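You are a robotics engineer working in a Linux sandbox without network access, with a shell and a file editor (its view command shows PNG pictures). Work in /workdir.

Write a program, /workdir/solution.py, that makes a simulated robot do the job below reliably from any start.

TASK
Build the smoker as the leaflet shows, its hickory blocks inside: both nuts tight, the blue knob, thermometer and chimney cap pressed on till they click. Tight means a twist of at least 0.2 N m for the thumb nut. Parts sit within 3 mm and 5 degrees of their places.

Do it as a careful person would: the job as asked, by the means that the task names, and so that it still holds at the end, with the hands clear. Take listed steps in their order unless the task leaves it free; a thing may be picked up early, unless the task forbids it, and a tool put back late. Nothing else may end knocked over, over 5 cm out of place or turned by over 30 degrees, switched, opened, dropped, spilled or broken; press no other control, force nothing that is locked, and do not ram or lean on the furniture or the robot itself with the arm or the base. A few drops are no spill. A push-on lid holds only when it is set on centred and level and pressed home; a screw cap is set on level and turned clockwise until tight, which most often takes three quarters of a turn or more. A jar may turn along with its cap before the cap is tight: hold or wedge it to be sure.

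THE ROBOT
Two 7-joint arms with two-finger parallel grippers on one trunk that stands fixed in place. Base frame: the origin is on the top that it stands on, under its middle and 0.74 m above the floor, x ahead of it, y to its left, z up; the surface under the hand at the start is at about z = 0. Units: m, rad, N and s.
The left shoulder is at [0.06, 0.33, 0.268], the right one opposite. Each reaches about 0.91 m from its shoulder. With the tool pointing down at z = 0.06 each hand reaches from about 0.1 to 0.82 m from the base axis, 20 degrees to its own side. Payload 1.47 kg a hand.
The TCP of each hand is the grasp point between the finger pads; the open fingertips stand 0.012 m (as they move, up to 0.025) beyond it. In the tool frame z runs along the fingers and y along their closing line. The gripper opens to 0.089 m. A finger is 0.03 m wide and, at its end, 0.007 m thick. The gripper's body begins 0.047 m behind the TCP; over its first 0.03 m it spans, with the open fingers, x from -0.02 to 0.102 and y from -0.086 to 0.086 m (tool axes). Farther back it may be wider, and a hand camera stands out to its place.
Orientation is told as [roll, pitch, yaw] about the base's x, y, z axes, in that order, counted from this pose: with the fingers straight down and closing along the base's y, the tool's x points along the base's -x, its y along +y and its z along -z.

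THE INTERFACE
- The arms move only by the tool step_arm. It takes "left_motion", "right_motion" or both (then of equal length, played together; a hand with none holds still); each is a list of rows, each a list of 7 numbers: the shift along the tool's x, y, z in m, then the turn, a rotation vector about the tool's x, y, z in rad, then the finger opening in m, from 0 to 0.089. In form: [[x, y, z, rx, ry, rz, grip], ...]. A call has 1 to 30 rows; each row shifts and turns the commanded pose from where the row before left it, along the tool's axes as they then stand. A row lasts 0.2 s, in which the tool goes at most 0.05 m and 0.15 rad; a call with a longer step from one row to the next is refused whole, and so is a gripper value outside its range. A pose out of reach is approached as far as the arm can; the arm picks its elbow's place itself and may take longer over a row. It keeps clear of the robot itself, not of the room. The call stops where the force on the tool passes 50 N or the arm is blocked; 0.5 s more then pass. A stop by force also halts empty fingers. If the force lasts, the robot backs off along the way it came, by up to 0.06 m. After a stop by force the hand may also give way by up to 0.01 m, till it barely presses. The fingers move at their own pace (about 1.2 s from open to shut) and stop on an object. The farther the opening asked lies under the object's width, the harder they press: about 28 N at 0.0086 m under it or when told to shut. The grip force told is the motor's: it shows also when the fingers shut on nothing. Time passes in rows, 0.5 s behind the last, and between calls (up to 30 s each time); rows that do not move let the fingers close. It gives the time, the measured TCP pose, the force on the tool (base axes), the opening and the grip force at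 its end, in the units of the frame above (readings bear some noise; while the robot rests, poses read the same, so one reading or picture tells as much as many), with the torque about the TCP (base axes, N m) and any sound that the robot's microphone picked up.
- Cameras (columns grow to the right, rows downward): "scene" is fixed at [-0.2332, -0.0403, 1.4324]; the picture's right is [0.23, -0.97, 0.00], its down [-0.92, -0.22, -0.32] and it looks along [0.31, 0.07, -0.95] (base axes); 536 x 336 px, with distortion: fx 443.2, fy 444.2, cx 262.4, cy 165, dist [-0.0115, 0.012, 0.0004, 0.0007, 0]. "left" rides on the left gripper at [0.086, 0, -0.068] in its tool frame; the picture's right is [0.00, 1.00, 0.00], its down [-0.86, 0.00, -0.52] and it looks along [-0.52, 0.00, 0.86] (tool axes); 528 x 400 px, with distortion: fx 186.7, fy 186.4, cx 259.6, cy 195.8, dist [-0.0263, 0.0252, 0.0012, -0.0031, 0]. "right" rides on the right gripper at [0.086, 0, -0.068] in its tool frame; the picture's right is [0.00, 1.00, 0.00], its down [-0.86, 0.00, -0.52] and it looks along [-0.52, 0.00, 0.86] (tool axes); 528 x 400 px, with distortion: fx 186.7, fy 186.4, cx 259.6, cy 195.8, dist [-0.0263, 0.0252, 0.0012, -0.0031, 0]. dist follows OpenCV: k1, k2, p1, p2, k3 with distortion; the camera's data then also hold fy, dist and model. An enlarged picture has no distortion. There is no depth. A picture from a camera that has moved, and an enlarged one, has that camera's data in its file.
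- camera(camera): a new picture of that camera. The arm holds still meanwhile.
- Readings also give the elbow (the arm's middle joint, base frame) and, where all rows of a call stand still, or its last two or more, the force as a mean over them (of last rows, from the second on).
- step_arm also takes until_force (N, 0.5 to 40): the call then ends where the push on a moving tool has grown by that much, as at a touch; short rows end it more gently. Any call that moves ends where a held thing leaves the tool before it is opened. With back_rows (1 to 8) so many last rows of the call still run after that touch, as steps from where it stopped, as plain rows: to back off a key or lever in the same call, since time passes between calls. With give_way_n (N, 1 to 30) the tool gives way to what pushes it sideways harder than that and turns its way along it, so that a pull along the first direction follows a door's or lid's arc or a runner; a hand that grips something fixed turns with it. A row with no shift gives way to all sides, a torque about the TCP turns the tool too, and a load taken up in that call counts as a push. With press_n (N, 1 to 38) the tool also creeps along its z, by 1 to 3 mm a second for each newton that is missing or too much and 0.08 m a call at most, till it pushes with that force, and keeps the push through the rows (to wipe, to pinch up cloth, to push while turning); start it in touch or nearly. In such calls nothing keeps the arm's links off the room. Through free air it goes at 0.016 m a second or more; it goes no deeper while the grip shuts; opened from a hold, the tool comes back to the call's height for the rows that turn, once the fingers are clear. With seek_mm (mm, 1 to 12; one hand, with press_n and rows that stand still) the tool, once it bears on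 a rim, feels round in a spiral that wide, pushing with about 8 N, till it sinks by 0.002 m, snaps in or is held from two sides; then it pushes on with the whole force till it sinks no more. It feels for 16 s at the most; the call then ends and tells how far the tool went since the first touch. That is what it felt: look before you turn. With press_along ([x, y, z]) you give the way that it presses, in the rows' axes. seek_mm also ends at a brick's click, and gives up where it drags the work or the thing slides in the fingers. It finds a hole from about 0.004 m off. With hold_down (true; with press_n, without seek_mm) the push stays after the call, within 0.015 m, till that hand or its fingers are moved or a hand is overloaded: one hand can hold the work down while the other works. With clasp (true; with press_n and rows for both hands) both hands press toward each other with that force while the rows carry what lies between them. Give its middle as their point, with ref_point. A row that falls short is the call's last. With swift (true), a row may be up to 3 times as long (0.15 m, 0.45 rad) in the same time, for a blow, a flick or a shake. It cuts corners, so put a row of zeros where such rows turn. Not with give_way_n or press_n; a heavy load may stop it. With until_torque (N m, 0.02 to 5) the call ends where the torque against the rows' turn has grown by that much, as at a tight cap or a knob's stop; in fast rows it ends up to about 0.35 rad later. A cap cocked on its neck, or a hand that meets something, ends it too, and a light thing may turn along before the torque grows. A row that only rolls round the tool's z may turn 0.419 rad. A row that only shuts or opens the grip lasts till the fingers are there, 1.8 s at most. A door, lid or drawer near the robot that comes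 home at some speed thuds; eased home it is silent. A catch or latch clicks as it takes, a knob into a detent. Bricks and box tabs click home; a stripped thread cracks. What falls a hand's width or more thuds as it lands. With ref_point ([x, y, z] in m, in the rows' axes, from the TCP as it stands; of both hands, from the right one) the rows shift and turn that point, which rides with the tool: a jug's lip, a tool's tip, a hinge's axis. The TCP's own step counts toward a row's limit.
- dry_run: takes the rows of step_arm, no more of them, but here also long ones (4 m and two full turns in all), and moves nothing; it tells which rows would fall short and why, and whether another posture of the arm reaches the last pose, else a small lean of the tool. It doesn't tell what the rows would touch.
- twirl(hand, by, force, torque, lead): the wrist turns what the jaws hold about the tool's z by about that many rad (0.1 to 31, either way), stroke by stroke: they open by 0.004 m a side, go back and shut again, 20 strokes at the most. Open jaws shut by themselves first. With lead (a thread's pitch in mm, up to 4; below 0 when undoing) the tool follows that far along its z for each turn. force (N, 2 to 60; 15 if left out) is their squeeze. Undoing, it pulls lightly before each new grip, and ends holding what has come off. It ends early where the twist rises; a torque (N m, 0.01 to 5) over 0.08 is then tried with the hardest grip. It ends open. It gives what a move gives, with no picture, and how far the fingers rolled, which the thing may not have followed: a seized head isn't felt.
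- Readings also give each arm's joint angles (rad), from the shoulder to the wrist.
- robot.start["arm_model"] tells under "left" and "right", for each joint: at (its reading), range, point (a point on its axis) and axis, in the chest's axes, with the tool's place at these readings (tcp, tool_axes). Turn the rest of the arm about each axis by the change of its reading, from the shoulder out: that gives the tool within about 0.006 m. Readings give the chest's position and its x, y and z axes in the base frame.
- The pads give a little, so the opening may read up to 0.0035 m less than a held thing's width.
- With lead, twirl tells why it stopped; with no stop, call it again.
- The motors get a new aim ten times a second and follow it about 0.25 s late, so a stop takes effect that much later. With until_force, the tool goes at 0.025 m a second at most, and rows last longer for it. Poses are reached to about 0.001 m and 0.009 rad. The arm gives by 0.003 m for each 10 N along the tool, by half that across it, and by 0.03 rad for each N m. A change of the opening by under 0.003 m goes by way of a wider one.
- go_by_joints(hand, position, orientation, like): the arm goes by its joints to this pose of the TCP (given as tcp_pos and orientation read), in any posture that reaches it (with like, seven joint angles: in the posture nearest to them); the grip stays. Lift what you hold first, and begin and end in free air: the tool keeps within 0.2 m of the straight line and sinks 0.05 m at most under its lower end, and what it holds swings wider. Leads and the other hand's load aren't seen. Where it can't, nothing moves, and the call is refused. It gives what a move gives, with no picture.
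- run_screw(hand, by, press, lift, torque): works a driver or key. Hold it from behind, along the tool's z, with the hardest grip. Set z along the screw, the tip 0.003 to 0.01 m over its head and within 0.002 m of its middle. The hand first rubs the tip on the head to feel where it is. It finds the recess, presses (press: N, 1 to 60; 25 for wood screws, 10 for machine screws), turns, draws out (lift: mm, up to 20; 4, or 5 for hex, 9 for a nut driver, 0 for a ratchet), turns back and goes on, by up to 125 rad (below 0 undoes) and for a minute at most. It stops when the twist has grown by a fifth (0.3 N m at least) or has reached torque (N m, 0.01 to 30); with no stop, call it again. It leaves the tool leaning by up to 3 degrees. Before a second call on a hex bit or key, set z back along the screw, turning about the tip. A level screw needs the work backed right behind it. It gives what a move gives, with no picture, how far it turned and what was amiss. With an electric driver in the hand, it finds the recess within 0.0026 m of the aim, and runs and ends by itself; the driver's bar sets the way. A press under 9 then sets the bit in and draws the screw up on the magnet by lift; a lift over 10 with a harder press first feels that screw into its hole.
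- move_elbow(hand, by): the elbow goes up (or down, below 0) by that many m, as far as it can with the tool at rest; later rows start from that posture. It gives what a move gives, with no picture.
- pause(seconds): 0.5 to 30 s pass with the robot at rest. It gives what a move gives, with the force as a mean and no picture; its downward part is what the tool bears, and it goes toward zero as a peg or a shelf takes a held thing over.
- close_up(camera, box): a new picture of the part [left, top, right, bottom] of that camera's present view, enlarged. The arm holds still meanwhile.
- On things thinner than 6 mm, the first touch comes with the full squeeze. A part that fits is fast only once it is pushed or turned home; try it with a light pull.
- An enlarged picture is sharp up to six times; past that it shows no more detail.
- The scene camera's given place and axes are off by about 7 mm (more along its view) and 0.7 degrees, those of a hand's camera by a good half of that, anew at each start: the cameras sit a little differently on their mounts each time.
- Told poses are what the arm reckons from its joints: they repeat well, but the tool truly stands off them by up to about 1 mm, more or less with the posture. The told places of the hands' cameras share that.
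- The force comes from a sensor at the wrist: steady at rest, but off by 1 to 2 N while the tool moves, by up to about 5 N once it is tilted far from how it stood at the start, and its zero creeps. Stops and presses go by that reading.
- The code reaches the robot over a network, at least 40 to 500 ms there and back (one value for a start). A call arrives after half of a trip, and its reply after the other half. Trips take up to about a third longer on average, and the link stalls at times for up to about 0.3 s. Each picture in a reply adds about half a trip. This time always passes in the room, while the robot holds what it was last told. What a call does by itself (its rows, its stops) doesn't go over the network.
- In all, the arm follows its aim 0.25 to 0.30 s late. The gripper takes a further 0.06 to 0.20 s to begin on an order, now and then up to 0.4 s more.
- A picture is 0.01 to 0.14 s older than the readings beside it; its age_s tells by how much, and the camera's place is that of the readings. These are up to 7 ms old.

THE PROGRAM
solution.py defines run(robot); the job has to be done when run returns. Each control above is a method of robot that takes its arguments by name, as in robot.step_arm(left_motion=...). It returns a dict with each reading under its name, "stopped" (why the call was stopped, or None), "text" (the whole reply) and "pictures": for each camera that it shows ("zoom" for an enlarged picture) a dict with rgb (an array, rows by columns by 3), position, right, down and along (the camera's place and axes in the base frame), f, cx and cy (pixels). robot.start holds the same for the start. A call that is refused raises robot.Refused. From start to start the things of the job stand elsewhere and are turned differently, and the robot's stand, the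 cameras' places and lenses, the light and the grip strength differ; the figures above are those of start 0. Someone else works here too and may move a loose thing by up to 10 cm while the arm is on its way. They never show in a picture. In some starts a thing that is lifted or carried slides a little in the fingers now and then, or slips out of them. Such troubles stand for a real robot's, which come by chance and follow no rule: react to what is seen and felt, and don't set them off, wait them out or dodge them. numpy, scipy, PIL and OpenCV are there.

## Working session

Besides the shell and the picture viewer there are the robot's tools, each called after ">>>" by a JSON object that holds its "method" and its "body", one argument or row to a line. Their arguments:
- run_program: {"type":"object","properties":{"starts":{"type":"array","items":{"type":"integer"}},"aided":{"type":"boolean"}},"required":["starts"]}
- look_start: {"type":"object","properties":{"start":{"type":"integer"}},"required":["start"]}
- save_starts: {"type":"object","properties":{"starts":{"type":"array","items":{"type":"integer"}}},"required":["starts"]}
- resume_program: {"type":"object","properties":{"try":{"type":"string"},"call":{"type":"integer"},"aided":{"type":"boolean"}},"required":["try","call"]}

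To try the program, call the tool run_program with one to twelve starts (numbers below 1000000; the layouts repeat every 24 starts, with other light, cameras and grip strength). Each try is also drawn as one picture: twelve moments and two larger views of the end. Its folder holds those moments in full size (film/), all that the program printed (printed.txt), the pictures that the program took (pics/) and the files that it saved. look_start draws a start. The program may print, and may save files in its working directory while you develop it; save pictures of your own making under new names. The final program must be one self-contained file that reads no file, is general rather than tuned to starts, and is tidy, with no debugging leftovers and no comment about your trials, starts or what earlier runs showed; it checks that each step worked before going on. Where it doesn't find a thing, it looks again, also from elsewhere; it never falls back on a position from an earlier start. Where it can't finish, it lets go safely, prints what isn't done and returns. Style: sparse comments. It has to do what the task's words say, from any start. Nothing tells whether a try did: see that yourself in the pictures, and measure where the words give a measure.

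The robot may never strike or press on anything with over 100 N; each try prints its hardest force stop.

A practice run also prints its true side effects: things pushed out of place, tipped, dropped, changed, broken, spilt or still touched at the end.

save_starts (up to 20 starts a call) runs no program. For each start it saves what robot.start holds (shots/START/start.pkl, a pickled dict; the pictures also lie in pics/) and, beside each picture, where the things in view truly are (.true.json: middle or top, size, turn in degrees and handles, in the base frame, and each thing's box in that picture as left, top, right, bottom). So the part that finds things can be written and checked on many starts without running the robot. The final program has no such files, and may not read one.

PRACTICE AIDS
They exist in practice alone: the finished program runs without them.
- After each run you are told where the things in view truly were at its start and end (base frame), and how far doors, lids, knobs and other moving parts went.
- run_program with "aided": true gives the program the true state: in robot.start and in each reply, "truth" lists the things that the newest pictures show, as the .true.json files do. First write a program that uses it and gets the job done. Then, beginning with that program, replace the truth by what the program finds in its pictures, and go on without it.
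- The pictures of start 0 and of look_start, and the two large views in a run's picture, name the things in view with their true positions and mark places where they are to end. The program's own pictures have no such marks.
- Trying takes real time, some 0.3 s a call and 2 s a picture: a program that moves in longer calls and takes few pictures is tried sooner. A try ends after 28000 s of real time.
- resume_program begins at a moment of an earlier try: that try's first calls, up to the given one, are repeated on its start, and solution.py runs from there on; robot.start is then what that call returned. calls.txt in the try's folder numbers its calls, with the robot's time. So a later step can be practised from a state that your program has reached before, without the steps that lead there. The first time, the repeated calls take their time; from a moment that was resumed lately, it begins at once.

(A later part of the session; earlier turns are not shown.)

```bash
cd /workdir && cat dev/opt.txt && wc -l src/*.py dev/hooks.py && cat src/a_base.py src/b_shape.py
```

```text
{'drill':[('pipe',0.06,0.7),('cap',0.1,1.0),('thermometer',0.1,1.0),('knob',0.1,1.0),('nut',0.1,1.0),('bar',0.12,0.9),('spacer',0.08,0.9)]}
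  100 src/a_base.py
  138 src/b_shape.py
  162 src/c_parts.py
  188 src/d_view.py
  162 src/e_find.py
  227 src/f_arm.py
  242 src/g_table.py
  574 src/h_job.py
  110 dev/hooks.py
 1903 total
"""Builds the tabletop smoker of the leaflet with two arms and their hand cameras."""
from copy import copy
from functools import lru_cache
from itertools import product

import cv2
import numpy as np
from scipy import fft, ndimage
from scipy.optimize import least_squares
from scipy.spatial.transform import Rotation

MM = 0.001
PI = np.pi
PIXEL_SHIFT = 0.5
DARK = 25
WIDEST = 0.089
DOWN = np.diag([-1.0, 1, -1, 1])
UPRIGHT = np.eye(4)


class Trouble(Exception):
    """A step did not come off."""


class SmokerMoved(Trouble):
    """The smoker is not where it was last seen."""


class OutOfReach(Trouble):
    """A hand did not get to a part, which it has not touched."""


# ---------------------------------------------------------------- poses

def pose(x=0.0, y=0.0, z=0.0, yaw=0.0):
    c, s = np.cos(yaw), np.sin(yaw)
    return np.array([[c, -s, 0, x], [s, c, 0, y], [0, 0, 1, z], [0, 0, 0, 1.0]])


def twist(v):
    """The pose of a shift v[:3] and a rotation vector v[3:6]."""
    T = pose(*v[:3])
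    T[:3, :3] = cv2.Rodrigues(np.array(v[3:6], float))[0]
    return T


def untwist(T):
    return np.r_[T[:3, 3], Rotation.from_matrix(T[:3, :3]).as_rotvec()]


def inv(T):
    out = np.eye(4)
    out[:3, :3] = T[:3, :3].T
    out[:3, 3] = -T[:3, :3].T @ T[:3, 3]
    return out


def apply(T, points):
    return np.asarray(points) @ T[:3, :3].T + T[:3, 3]


def raised(T, dz):
    return pose(z=dz) @ T


def at_height(T, z):
    return raised(T, z - T[2, 3])


def levelled(T, z):
    return pose(*T[:2, 3], z, yaw_of(T))


def backed(T, distance):
    return T @ pose(z=-distance)


def yaw_of(T):
    return np.arctan2(T[1, 0], T[0, 0])


def tilt_of(T):
    return np.arccos(np.clip(T[2, 2], -1, 1))


def wrap(angle, period=2 * PI):
    return (angle + period / 2) % period - period / 2


def cheapest(options):
    return min(options, key=lambda option: option[0])


def norm(v):
    return np.linalg.norm(v, axis=-1)


def apart(A, B):
    return norm(A[:2, 3] - B[:2, 3])


# ---------------------------------------------------------------- shapes

class Shape:
    """Solids and their edges in a part's own frame; built in mm, kept in m."""

    def __init__(self, spacing=4.0):
        self.spacing, self.round = spacing, False
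        self.boxes = np.zeros((0, 2, 3))
        self.drums = np.zeros((0, 5))
        self.points = np.zeros((0, 3))
        self.tangents = np.zeros((0, 3))

    def _edge(self, points, tangents):
        self.points = np.vstack([self.points, points * MM])
        self.tangents = np.vstack([self.tangents, np.broadcast_to(tangents, points.shape)])
        return self

    def line(self, a, b):
        a, b = np.array(a, float), np.array(b, float)
        n = max(1, round(norm(b - a) / self.spacing))
        return self._edge(a + np.outer((np.arange(n) + 0.5) / n, b - a), (b - a) / norm(b - a))

    def outline(self, corners, z):
        for a, b in zip(corners, np.roll(corners, 1, axis=0)):
            self.line([*a, z], [*b, z])
        return self

    def rect(self, sx, sy, z, x=0, y=0):
        return self.outline(corners_of(sx, sy) + [x, y], z)

    def ring(self, d, z, x=0, y=0):
        a = np.linspace(0, 2 * PI, max(16, round(PI * d / self.spacing)), endpoint=False)
        c, s = np.cos(a), np.sin(a)
        return self._edge(np.c_[x + d / 2 * c, y + d / 2 * s, z + 0 * a], np.c_[-s, c, 0 * a])

    def prism(self, corners, z0, z1):
        for corner in corners:
            self.line([*corner, z0], [*corner, z1])
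        return self.outline(corners, z0).outline(corners, z1)

    def solid(self, sx, sy, z0, z1, x=0, y=0):
        box = np.array([[[x - sx / 2, y - sy / 2, z0], [x + sx / 2, y + sy / 2, z1]]])
        self.boxes = np.vstack([self.boxes, box * MM])
        return self

    def box(self, sx, sy, z0, z1, x=0, y=0):
        return self.solid(sx, sy, z0, z1, x, y).prism(corners_of(sx, sy) + [x, y], z0, z1)

    def walls(self, sx, sy, thick, z0, z1):
        for side in (-1, 1):
            self.solid(sx, thick, z0, z1, y=side * (sy - thick) / 2)
            self.solid(thick, sy, z0, z1, x=side * (sx - thick) / 2)
        return self.rect(sx - 2 * thick, sy - 2 * thick, z1)

    def tray(self, sx, sy, thick, z0, z1):
        return self.walls(sx, sy, thick, z0, z1).prism(corners_of(sx, sy), z0, z1)

    def barrel(self, d, z0, z1, x=0, y=0):
        self.drums = np.vstack([self.drums, np.array([x, y, d / 2, z0, z1]) * MM])
        return self

    def drum(self, d, z0, z1, x=0, y=0):
        return self.barrel(d, z0, z1, x, y).ring(d, z0, x, y).ring(d, z1, x, y)

    def add(self, other, shift):
        self.boxes = np.vstack([self.boxes, other.boxes + shift])
        self.drums = np.vstack([self.drums, other.drums + shift[[0, 1, 2, 2, 2]] * [1, 1, 0, 1, 1]])
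        return self._edge((other.points + shift) / MM, other.tangents)

    def reach(self):
        return np.r_[norm(abs(self.boxes).max(1)[:, :2]), norm(self.drums[:, :2]) + self.drums[:, 2]].max()

    def top(self):
        return np.r_[self.boxes[:, 1, 2], self.drums[:, 4]].max()

    def heights(self, xy):
        """The height of the topmost solid at each place, or -1."""
        inside = ((xy[:, None] >= self.boxes[:, 0, :2]) & (xy[:, None] <= self.boxes[:, 1, :2])).all(-1)
        within = norm(xy[:, None] - self.drums[:, :2]) <= self.drums[:, 2]
        return np.where(np.c_[inside, within], np.r_[self.boxes[:, 1, 2], self.drums[:, 4]], -1).max(1)

    def gaps(self, points):
        """Each point's distance from the solids and from all that lies under them; below 0 inside."""
        out = np.maximum(self.boxes[:, 0, :2] - points[:, None, :2], points[:, None, :2] - self.boxes[:, 1, :2])
        beside = np.c_[norm(np.maximum(out, 0)) + np.minimum(out.max(-1), 0),
                       norm(points[:, None, :2] - self.drums[:, :2]) - self.drums[:, 2]]
        above = points[:, 2:] - np.r_[self.boxes[:, 1, 2], self.drums[:, 4]]
        return (np.hypot(np.maximum(beside, 0), np.maximum(above, 0)) + np.minimum(np.maximum(beside, above), 0)).min(1)

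    def skin(self):
        """Points spread over the faces of the boxes and the rims of the drums, and the edge points."""
        points, turn = [self.points], np.arange(12) * PI / 6
        for low, high in self.boxes:
            counts = np.clip((high - low) / (7 * MM), 1, 7).astype(int) + 1
            grid = np.stack(np.meshgrid(*map(np.linspace, low, high, counts)), -1).reshape(-1, 3)
            points.append(grid[((grid == low) | (grid == high)).any(1)])
        for x, y, r, *ends in self.drums:
            points += [np.c_[x + r * np.cos(turn), y + r * np.sin(turn), z + 0 * turn] for z in ends]
        return np.vstack(points)

    def edges_from(self, eye):
        """The edges that an eye sees, with the flanks of round solids."""
        points, tangents = [self.points], [self.tangents]
        for x, y, r, z0, z1 in self.drums:
            away = np.hypot(eye[0] - x, eye[1] - y)
            if away < 1.5 * r:
                continue
            n = max(2, round((z1 - z0) / MM / min(self.spacing, 2.5)))
            z = z0 + (z1 - z0) * (np.arange(n) + 0.5) / n
            for side in (-1, 1):
                a = np.arctan2(eye[1] - y, eye[0] - x) + side * np.arccos(r / away)
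                points.append(np.c_[np.full(n, x + r * np.cos(a)), np.full(n, y + r * np.sin(a)), z])
                tangents.append(np.tile([0, 0, 1.0], (n, 1)))
        points, tangents = np.vstack(points), np.vstack(tangents)
        seen = ~self.hides(points, eye)
        return points[seen], tangents[seen]

    def hides(self, points, eye, skin=0.15 * MM):
        rays = eye - points + 1e-9
        hidden = np.zeros(len(points), bool)
        for low, high in self.boxes:
            a, b = (low + skin - points) / rays, (high - skin - points) / rays
            hidden |= np.maximum(np.minimum(a, b).max(1), 0) < np.minimum(np.maximum(a, b).min(1), 1)
        flat = (rays[:, :2] ** 2).sum(1)
        for x, y, r, z0, z1 in self.drums:
            off = points[:, :2] - [x, y]
            mid = -(off * rays[:, :2]).sum(1) / flat
            half = np.sqrt(np.maximum(mid ** 2 - ((off ** 2).sum(1) - (r - skin) ** 2) / flat, 0))
            a, b = (z0 + skin - points[:, 2]) / rays[:, 2], (z1 - skin - points[:, 2]) / rays[:, 2]
            first = np.maximum(np.maximum(mid - half, np.minimum(a, b)), 0)
            hidden |= first < np.minimum(np.minimum(mid + half, np.maximum(a, b)), 1)
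        return hidden


def corners_of(sx, sy):
    return np.array([[1, 1], [-1, 1], [-1, -1], [1, -1]]) * [sx / 2, sy / 2]
```

```bash
cd /workdir && cat src/c_parts.py src/d_view.py
```

```text
# ---------------------------------------------------------------- the kit

def firebox_shape():
    s = Shape().tray(179.6, 124.7, 2.7, 10, 47).walls(176, 122, 7, 10, 40).solid(176, 121, 0, 14.3)
    s.walls(134.6, 64.5, 3.5, 14, 20).rect(134.6, 64.5, 20)
    return s.box(40, 43, 10, 20.3, y=-84).barrel(8, 20, 30, y=-88).barrel(6, 30, 32.5, y=-88).ring(6, 32.5, y=-88)


def pan_shape():
    s = Shape(3).tray(124, 54, 2.8, 0, 18).solid(124, 54, 0, 4)
    for x in (-30.3, 0, 30.3):
        s.solid(2.5, 50, 0, 14, x).line([x - 1.25, -24, 14], [x - 1.25, 24, 14])
        s.line([x + 1.25, -24, 14], [x + 1.25, 24, 14])
    return s


def body_shape():
    s = Shape().tray(172, 116.8, 2.9, 0, 70)
    for side in (-1, 1):
        s.solid(166, 8, 46, 50, y=side * 51.5).line([-83, side * 47.5, 50], [83, side * 47.5, 50])
        s.solid(12, 111, 15, 18.5, x=side * 77).line([side * 71, -28, 18.5], [side * 71, 28, 18.5])
    return s


def grate_shape():
    s = Shape(3).tray(80, 108, 4, 0, 4).box(4, 31, 4, 24)
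    for x in np.arange(-2, 3) * 12.1:
        s.solid(3, 100, 0.5, 2, x).line([x - 1.6, -50, 2], [x - 1.6, 50, 2]).line([x + 1.6, -50, 2], [x + 1.6, 50, 2])
    return s


def lid_shape():
    s = Shape(3).box(180.3, 125.1, 0, 18)
    for x in (-35, 35):
        s.barrel(8, 18, 62, x).barrel(6, 62, 65, x).ring(8, 18, x).ring(6, 65, x)
    s.barrel(21, 18, 29, 64, 36).barrel(17, 29, 33.3, 64, 36).ring(21, 18, 64, 36).ring(14.8, 33.3, 64, 36)
    return s.barrel(8, 18, 25, -60, -36).barrel(6, 25, 27, -60, -36).ring(8, 18, -60, -36)


class Grip:
    """A way to hold a part (mm): its width there, how low the fingertips may come on it, and the hand's place."""

    def __init__(self, width, floor, yaw=0.0, x=0, y=0, cost=0.0):
        self.width, self.cost = width * MM, cost
        self.T = pose(yaw=yaw) @ pose(x * MM, y * MM, floor * MM)

    def tool(self, lean):
        """The tool's pose on the part, leaning about the closing line; far over, the fingers' low corners grip."""
        rise = 15 * MM * abs(np.sin(lean))
        beyond = (rise - 5 * MM) / np.tan(lean) if rise > 5 * MM else 0
        return self.T @ twist([-beyond, 0, rise, 0, lean, 0]) @ DOWN @ pose(z=-tip_depth(self.width))


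class Kind:
    """A kind of part.

    period: the turn that maps it onto itself, 0 if it is round; level: the height of its outline;
    colour: the tones of its top less those of the table.
    """

    def __init__(self, name, count, period, level, colour, shape, *grips):
        self.name, self.count, self.period, self.level = name, count, period, level * MM
        self.colour, self.shape, self.grips = np.array(colour), shape, grips
        self.radius = norm(shape.points[:, :2]).max()
        self.large = self.radius > 0.05
        self.turns = [pose(yaw=yaw) for yaw in np.arange(0, 2 * PI - 0.01, period or PI / 12)]
        grid = np.mgrid[-0.8:0.8:9j, -0.8:0.8:9j].reshape(2, -1).T * shape.points[:, :2].max(0)
        grid = np.vstack([grid, shape.boxes.mean(1)[:, :2]])
        tops = shape.heights(grid)
        self.face = np.c_[grid, tops][tops > 0]
        self.middle = np.array([0, 0, shape.top() / 2])
        shape.round = not period

    def rests(self):
        """The poses in which the part can come to lie; only upright for those that the hands cannot turn over."""
        rests, skin = [UPRIGHT], self.shape.skin()
        for axis in np.eye(3)[:0 if self.radius > 0.03 else 1 if self.shape.round else 2]:
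            poses = [twist([0, 0, 0, *axis * angle]) @ pose(*-self.middle) for angle in np.linspace(0, PI, 91)]
            heights = np.array([-apply(T, skin)[:, 2].min() for T in poses])
            stable = np.flatnonzero(heights == ndimage.minimum_filter1d(heights, 5))
            rests += [raised(poses[k], heights[k]) for k in stable if k and (k < 90 or self not in (BLOCK, SPACER))]
        return rests

    def outline(self, rest):
        """The edges by which the part is sought from above, and their directions."""
        points, tangents = self.shape.points, self.shape.tangents
        chosen = (abs(points[:, 2] - self.level) < 1.5 * MM) & (tangents[:, 2] == 0)
        if rest is not UPRIGHT:
            points, tangents = self.shape.edges_from(apply(inv(rest), [0, 0, 1]))
            chosen = abs(tangents @ rest[2, :3]) < 0.8
        return apply(rest, points[chosen]), tangents[chosen] @ rest[:3, :3].T


FIREBOX = Kind("firebox", 1, 2 * PI, 47, (-0.52, -0.22, -0.34), firebox_shape())
BODY = Kind("body", 1, PI, 70, (-0.22, 0.48, -0.03), body_shape(),
            Grip(3, 28, PI / 2, y=-84.5), Grip(3, 28, -PI / 2, y=84.5),
            Grip(3, 57.5, 0, y=57, cost=6), Grip(3, 57.5, PI, y=-57, cost=6))
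LID = Kind("lid", 1, 2 * PI, 18, (-0.38, 0.74, 0.06), lid_shape(), Grip(78, 22, PI / 2), Grip(78, 22, -PI / 2))
DRIP_PAN = Kind("drip pan", 1, PI, 18, (0.19, -0.21, -0.36),
                Shape(3).tray(162, 56, 2.8, 0, 18).solid(162, 56, 0, 3.8).box(39, 3.6, 3.8, 29), Grip(3.6, 8))
WOOD_PAN = Kind("wood pan", 1, PI, 18, (0.02, -0.24, -0.41), pan_shape(),
                Grip(54, 8), Grip(54, 8, x=40, cost=5), Grip(54, 8, x=-40, cost=5), Grip(2.8, 6, PI / 2, cost=10))
GRATE = Kind("grate", 2, PI, 3, (0.11, -0.18, -0.29), grate_shape(), Grip(4, 7, PI / 2))
BAR = Kind("bar", 1, PI, 12, (-0.2, 0.13, 0.08),
           Shape(2).box(95.8, 21.6, 0, 12).ring(9.7, 12, -35).ring(9.7, 12, 35),
           Grip(22, 2.5), Grip(22, 2, x=30, cost=8), Grip(22, 2, x=-30, cost=8))
PIPE = Kind("pipe", 1, 0, 55, (-0.17, -0.14, -0.26),
            Shape(2).drum(29, 4, 55).ring(22.4, 55).drum(36, 0, 4), Grip(29, 28), Grip(29, 14, x=10, cost=6))
THERMOMETER = Kind("thermometer", 1, 0, 20, (0.54, -0.23, -0.35),
                   Shape(2).drum(37.3, 9, 20.6).barrel(26, 0, 9).ring(26, 0).ring(8.6, 0),
                   Grip(38, 6), Grip(38, 2.5, x=5, cost=6))
CAP = Kind("cap", 1, 0, 21, (-0.5, -0.25, -0.4),
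           Shape(2).drum(42, 19.3, 21.3).drum(32, 7, 19.3).barrel(21, 2, 7).solid(8, 8, 21, 30),
           Grip(42, 10), Grip(42, 2.5, x=7, cost=6))
KNOB = Kind("knob", 1, 0, 20, (-0.17, -0.65, -1.05),
            Shape(2).barrel(25.6, 0, 18).barrel(22, 18, 19.7).ring(25.6, 0).ring(24.4, 19.6).ring(8.6, 0),
            Grip(26, 4))
NUT = Kind("nut", 2, 0, 15, (-0.54, -0.22, -0.39),
           Shape(2).drum(26.4, 4, 15).ring(8.6, 15).barrel(18, 0, 4).ring(18, 0).ring(8.6, 0), Grip(26.3, 3.5))
SPACER = Kind("spacer", 2, 0, 20, (0.11, -0.19, -0.33),
              Shape(2).drum(18, 0, 20.3).ring(9, 20.3).ring(9, 0), Grip(18, 4))
BLOCK = Kind("block", 4, PI, 27, (-0.02, 0.06, 0.06), Shape(2).box(24, 43.4, 1, 27),
             Grip(44, 16.5), Grip(24, 16.5, PI / 2),
             *(Grip(width, floor, yaw, side * x, cost=5) for side in (-1, 1) for width, floor, yaw, x in (
                 (44, 7, 0, 12), (24, 10, PI / 2, 15), (49.5, 12, 0.5, 4), (49.5, 12, -0.5, 4))))
KIT = [FIREBOX, BODY, LID, DRIP_PAN, WOOD_PAN, GRATE, BAR, PIPE, THERMOMETER, CAP, KNOB, NUT, SPACER, BLOCK]


class Step:
    """A step of the leaflet: a part, the part that it goes on, its seat there (mm) and how it is made fast.

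    caught: a part that comes to rest lower than this over its seat has found its way in.
    """

    def __init__(self, kind, base, x, y, z, fastening=None, caught=2.8):
        self.kind, self.base, self.seat = kind, base, pose(x * MM, y * MM, z * MM)
        self.fastening, self.caught = fastening, caught * MM

    def holds(self, T, seat):
        """Whether a part at this pose is down in its seat, which then keeps it in place."""
        turn = abs(wrap(yaw_of(T) - yaw_of(seat), self.kind.period)) if self.kind.period else 0
        height = T[2, 3] - seat[2, 3] + 0.5 * tilt_of(T) * self.kind.radius
        return -5 * MM < height < self.caught and apart(T, seat) < 10 * MM and max(turn, tilt_of(T)) < 0.15


STEPS = [
    Step(KNOB, FIREBOX, 0, -88, 20, "click", 7.5),
    Step(WOOD_PAN, FIREBOX, 0, 0, 14),
    *(Step(BLOCK, WOOD_PAN, x, 0, 4) for x in (-45.4, -15.15, 15.15, 45.4)),
    Step(BODY, FIREBOX, 0, 0, 40),
    Step(DRIP_PAN, BODY, 0, 0, 18.5),
    *(Step(GRATE, BODY, x, 0, 50) for x in (-42.25, 42.25)),
    Step(LID, BODY, 0, 0, 63.5),
    *(Step(SPACER, LID, x, 0, 18) for x in (-35, 35)),
    Step(BAR, LID, 0, 0, 38),
    *(Step(NUT, LID, x, 0, 50, "thread", 10.5) for x in (-35, 35)),
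    Step(THERMOMETER, LID, -60, -36, 18, "click", 6.2),
    Step(PIPE, LID, 64, 36, 18),
    Step(CAP, PIPE, 0, 0, 48, "click", 5.5),
]

# ---------------------------------------------------------------- fitting shapes to pictures

class View:
    """A picture without distortion, its camera's pose, and the things (shape, pose) that hide parts of it."""

    def __init__(self, picture, T, blinds=(), wood=None):
        self.f = np.array([picture["f"], picture.get("fy", picture["f"])])
        self.centre = np.array([picture["cx"], picture["cy"]]) - PIXEL_SHIFT
        self.T, self.blinds, self.wood = T, list(blinds), wood
        self.rgb = np.ascontiguousarray(picture["rgb"], np.uint8)
        self.size = np.array(self.rgb.shape[1::-1])
        # Brightness, redness and yellowness, on a log scale so that exposure drops out of differences.
        mix = np.float32([[0.33, 0.34, 0.33], [1.2, -1.2, 0], [0.5, 0.5, -1]])
        self.tone = cv2.GaussianBlur(np.log(self.rgb + np.float32(DARK)) @ mix.T, (0, 0), 0.6)

    def project(self, points):
        q = apply(inv(self.T), points)
        depth = np.maximum(q[..., 2], 1e-3)
        return q[..., :2] / depth[..., None] * self.f + self.centre, depth

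    def shows(self, points, others=()):
        uv, _ = self.project(points)
        seen = ((uv > 2) & (uv < self.size - 3)).all(1)
        for shape, T in [*self.blinds, *others]:
            back = inv(T)
            seen[seen] = ~shape.hides(apply(back, points[seen]), apply(back, self.T[:3, 3]))
        return seen

    def tones(self, uv):
        return cv2.remap(self.tone, uv.astype(np.float32), None, cv2.INTER_LINEAR, borderMode=cv2.BORDER_REPLICATE)

    def wooden(self, points):
        """Which points have the hue of the table, which fades in the shade."""
        tones = self.tones(self.project(points)[0])
        fading = (1 - DARK / np.exp(tones[..., :1])) / (1 - DARK / np.exp(self.wood[0]))
        return norm(tones[..., 1:] - self.wood[1:] * fading) < 0.17


class Traces:
    """For each visible edge point of a shape, the picture's edges that cross its normal nearby."""

    def __init__(self, view, shape, T, reach, others=()):
        points, tangents = shape.edges_from(apply(inv(T), view.T[:3, 3]))
        uv, depth = view.project(apply(T, points))
        along = (view.project(apply(T, points + tangents * 1e-4))[0] - uv) / 1e-4
        scale = view.f[0] / depth
        keep = view.shows(apply(T, points), others) & (norm(along) > 0.25 * scale)
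        self.view, self.points, self.scale = view, points[keep], scale[keep]
        if not keep.any():
            return
        uv, along = uv[keep], along[keep] / norm(along[keep])[:, None]
        self.normals = along[:, ::-1] * [1, -1]
        zoom = np.median(self.scale)
        steps = np.arange(-int(reach * zoom) - 5, int(reach * zoom) + 6)
        lines = uv[:, None] + steps[:, None] * self.normals[:, None]
        spread = np.clip(0.3 * MM * zoom, 0.6, 1.5)
        profile = sum(view.tones(lines + k * spread * along[:, None]) for k in range(-2, 3)) / 5
        blur = np.clip(0.15 * MM * zoom, 0.6, 1.4)
        slope = norm(ndimage.gaussian_filter1d(profile, blur, axis=1, order=1)) * np.hypot(blur, 0.8)
        left, mid, right = slope[:, :-2], slope[:, 1:-1], slope[:, 2:]
        peaks = np.where((mid > left) & (mid >= right), mid, 0)
        places = steps[1:-1] + np.clip((right - left) / np.maximum(2 * (2 * mid - left - right), 1e-6), -0.5, 0.5)
        best = np.argsort(-peaks, axis=1)[:, :10]
        strength = np.take_along_axis(peaks, best, 1)
        self.weights = strength ** 3 / (strength ** 3 + 0.016 ** 3) * (0.7 + 0.3 * strength / (strength + 0.06))
        self.places = np.take_along_axis(places, best, 1) + (uv * self.normals).sum(1)[:, None]

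    def expected(self, T):
        return (self.view.project(apply(T, self.points))[0] * self.normals).sum(1)

    def slopes(self, T):
        here = self.expected(T)
        return np.stack([(self.expected(T @ twist(step)) - here) / 1e-5 for step in np.eye(6) * 1e-5], 1)

    def matches(self, T, blur):
        """Each point's distance to its likely edge (px), that edge's support, and the tolerance used (px)."""
        sigma = np.maximum(blur * self.scale, 0.7)
        off = self.places - self.expected(T)[:, None]
        near = self.weights * np.exp(-0.5 * (off / sigma[:, None]) ** 2)
        return (near * off).sum(1) / (near.sum(1) + 1e-9), near.max(1), sigma

    def scores(self, T, moves, blur):
        """The support for each of many small moves of the shape."""
        shifts = np.rint(2 * self.slopes(T) @ moves.T).astype(int)
        span = abs(shifts).max()
        off = (self.places - self.expected(T)[:, None])[:, :, None] - np.arange(-span, span + 1) / 2
        sigma = np.maximum(blur * self.scale, 0.7)[:, None, None]
        table = (self.weights[:, :, None] * np.exp(-0.5 * (off / sigma) ** 2)).max(1)
        return np.take_along_axis(table, shifts + span, 1).sum(0)


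def trace(views, shape, T, reach, others=()):
    found = (Traces(view, shape, T, reach, others) for view in views)
    return [t for t in found if len(t.points)]


def own_moves(shape, T, moves):
    """Small moves (rows) along and about the base's axes, in a part's own; a round part's spin is left out."""
    return (np.reshape(moves, (-1, 3)) @ T[:3, :3]).reshape(-1, 6) * [1, 1, 1, 1, 1, not shape.round]


def scan(shape, T, views, spans, others=()):
    """The best pose on a grid of small moves; the rows of spans are the largest moves either way."""
    spans = own_moves(shape, T, spans)
    reaches = np.array([norm(span[:3] + np.cross(span[3:], shape.points)).max() for span in spans])
    step = max(reaches[0] / 8, 0.3 * MM)
    counts = 2 * np.minimum(np.ceil(reaches / step - 0.1), 8).astype(int) + 1
    moves = np.stack(np.meshgrid(*(np.linspace(-1, 1, n) for n in counts)), -1).reshape(-1, len(spans)) @ spans
    traces = trace(views, shape, T, 1.2 * reaches[0] + reaches[-1], others)
    if not traces:
        return T
    return T @ twist(moves[np.argmax(sum(t.scores(T, moves, 0.7 * step) for t in traces))])


def level_moves(reach, turn):
    return np.diag([reach, reach, 0, 0, 0, turn])[[0, 1, 5]]


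def slide(shape, T, views, reach, turn, others=()):
    return scan(shape, T, views, level_moves(reach, turn), others)


def settle(shape, T, views, freedom, others=(), blurs=(0.6, 0.3, 0.15)):
    """Draws a nearly right pose onto the edges; the rows of freedom are the moves allowed, at their likely size."""
    freedom, gone = own_moves(shape, T, freedom), np.zeros(len(freedom))
    for blur in np.array(blurs) * MM:
        traces = trace(views, shape, T, 4 * blur, others)
        for _ in range(6):
            H, g = np.eye(len(freedom)), -gone
            for t in traces:
                off, near, sigma = t.matches(T, blur)
                J, weight = t.slopes(T) @ freedom.T, near / (near + 0.15) / sigma ** 2
                H, g = H + J.T @ (J * weight[:, None]), g + J.T @ (weight * off)
            step = np.linalg.solve(H, g)
            T, gone = T @ twist(step @ freedom), gone + step
    return T


def evidence(shape, T, views, blur=0.35 * MM):
    """The spots of the pictures that show the shape's edges less those that do not; edges that coincide count once."""
    total = 0
    for t in trace(views, shape, T, 3 * blur):
        uv = t.view.project(apply(T, t.points))[0]
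        crowd = np.maximum(1 - norm(uv[:, None] - uv) / (shape.spacing * MM * t.scale[:, None]), 0).sum(1)
        total += ((t.matches(T, blur)[1] - 0.3) / crowd).sum()
    return total


def support(shape, T, views, others=(), blur=0.35 * MM):
    """How well the pictures bear out the shape's edges at this pose, from 0 to 1."""
    near = [t.matches(T, blur)[1] for t in trace(views, shape, T, 3 * blur, others)]
    return sum(n.sum() for n in near) / max(sum(len(n) for n in near), 12)


def borne_out(shape, T, views):
    """Each picture's support for a pose, given the play in the arm's reckoning from one picture to the next."""
    fits = [settle(shape, T, [view], level_moves(MM, 0.005), blurs=(1, 0.5, 0.25)) for view in views]
    return np.array([support(shape, fit, [view]) - (apart(fit, T) / 0.008) ** 2 for fit, view in zip(fits, views)])


def calibrate(shape, T, views, guess):
    """A camera's correction from its views all round a part on the table, the part's pose, and each view's support."""
    told, error = [view.T for view in views], np.r_[untwist(guess), 0, 0, 0]
    views = [copy(view) for view in views]

    def corrected(error):
        for view, pose_told in zip(views, told):
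            view.T = pose_told @ twist(error[:6])
        return T @ pose(*error[6:8], 0, error[8])

    for reach in (16 * MM, 5 * MM, 2 * MM):
        expected, sightings = corrected(error), []
        for view in views:
            seen = slide(shape, expected, [view], reach, 2.5 * reach)
            seen = settle(shape, seen, [view], reach * np.diag([1, 1, 0.5, 1, 1, 2]), blurs=(1.5, 0.7, 0.3, 0.15))
            points = shape.edges_from(apply(inv(seen), view.T[:3, 3]))[0]
            points = points[view.shows(apply(seen, points))][::8]
            sightings.append((view, points, view.project(apply(seen, points))[0]))

        def misfit(error):
            expected = corrected(error)
            off = [(view.project(apply(expected, points))[0] - uv).ravel() for view, points, uv in sightings]
            return np.concatenate([*off, error / 0.01])

        error = least_squares(misfit, error, loss="soft_l1", x_scale=0.01).x
    found = corrected(error)
    return twist(error[:6]), found, borne_out(shape, found, views)
```

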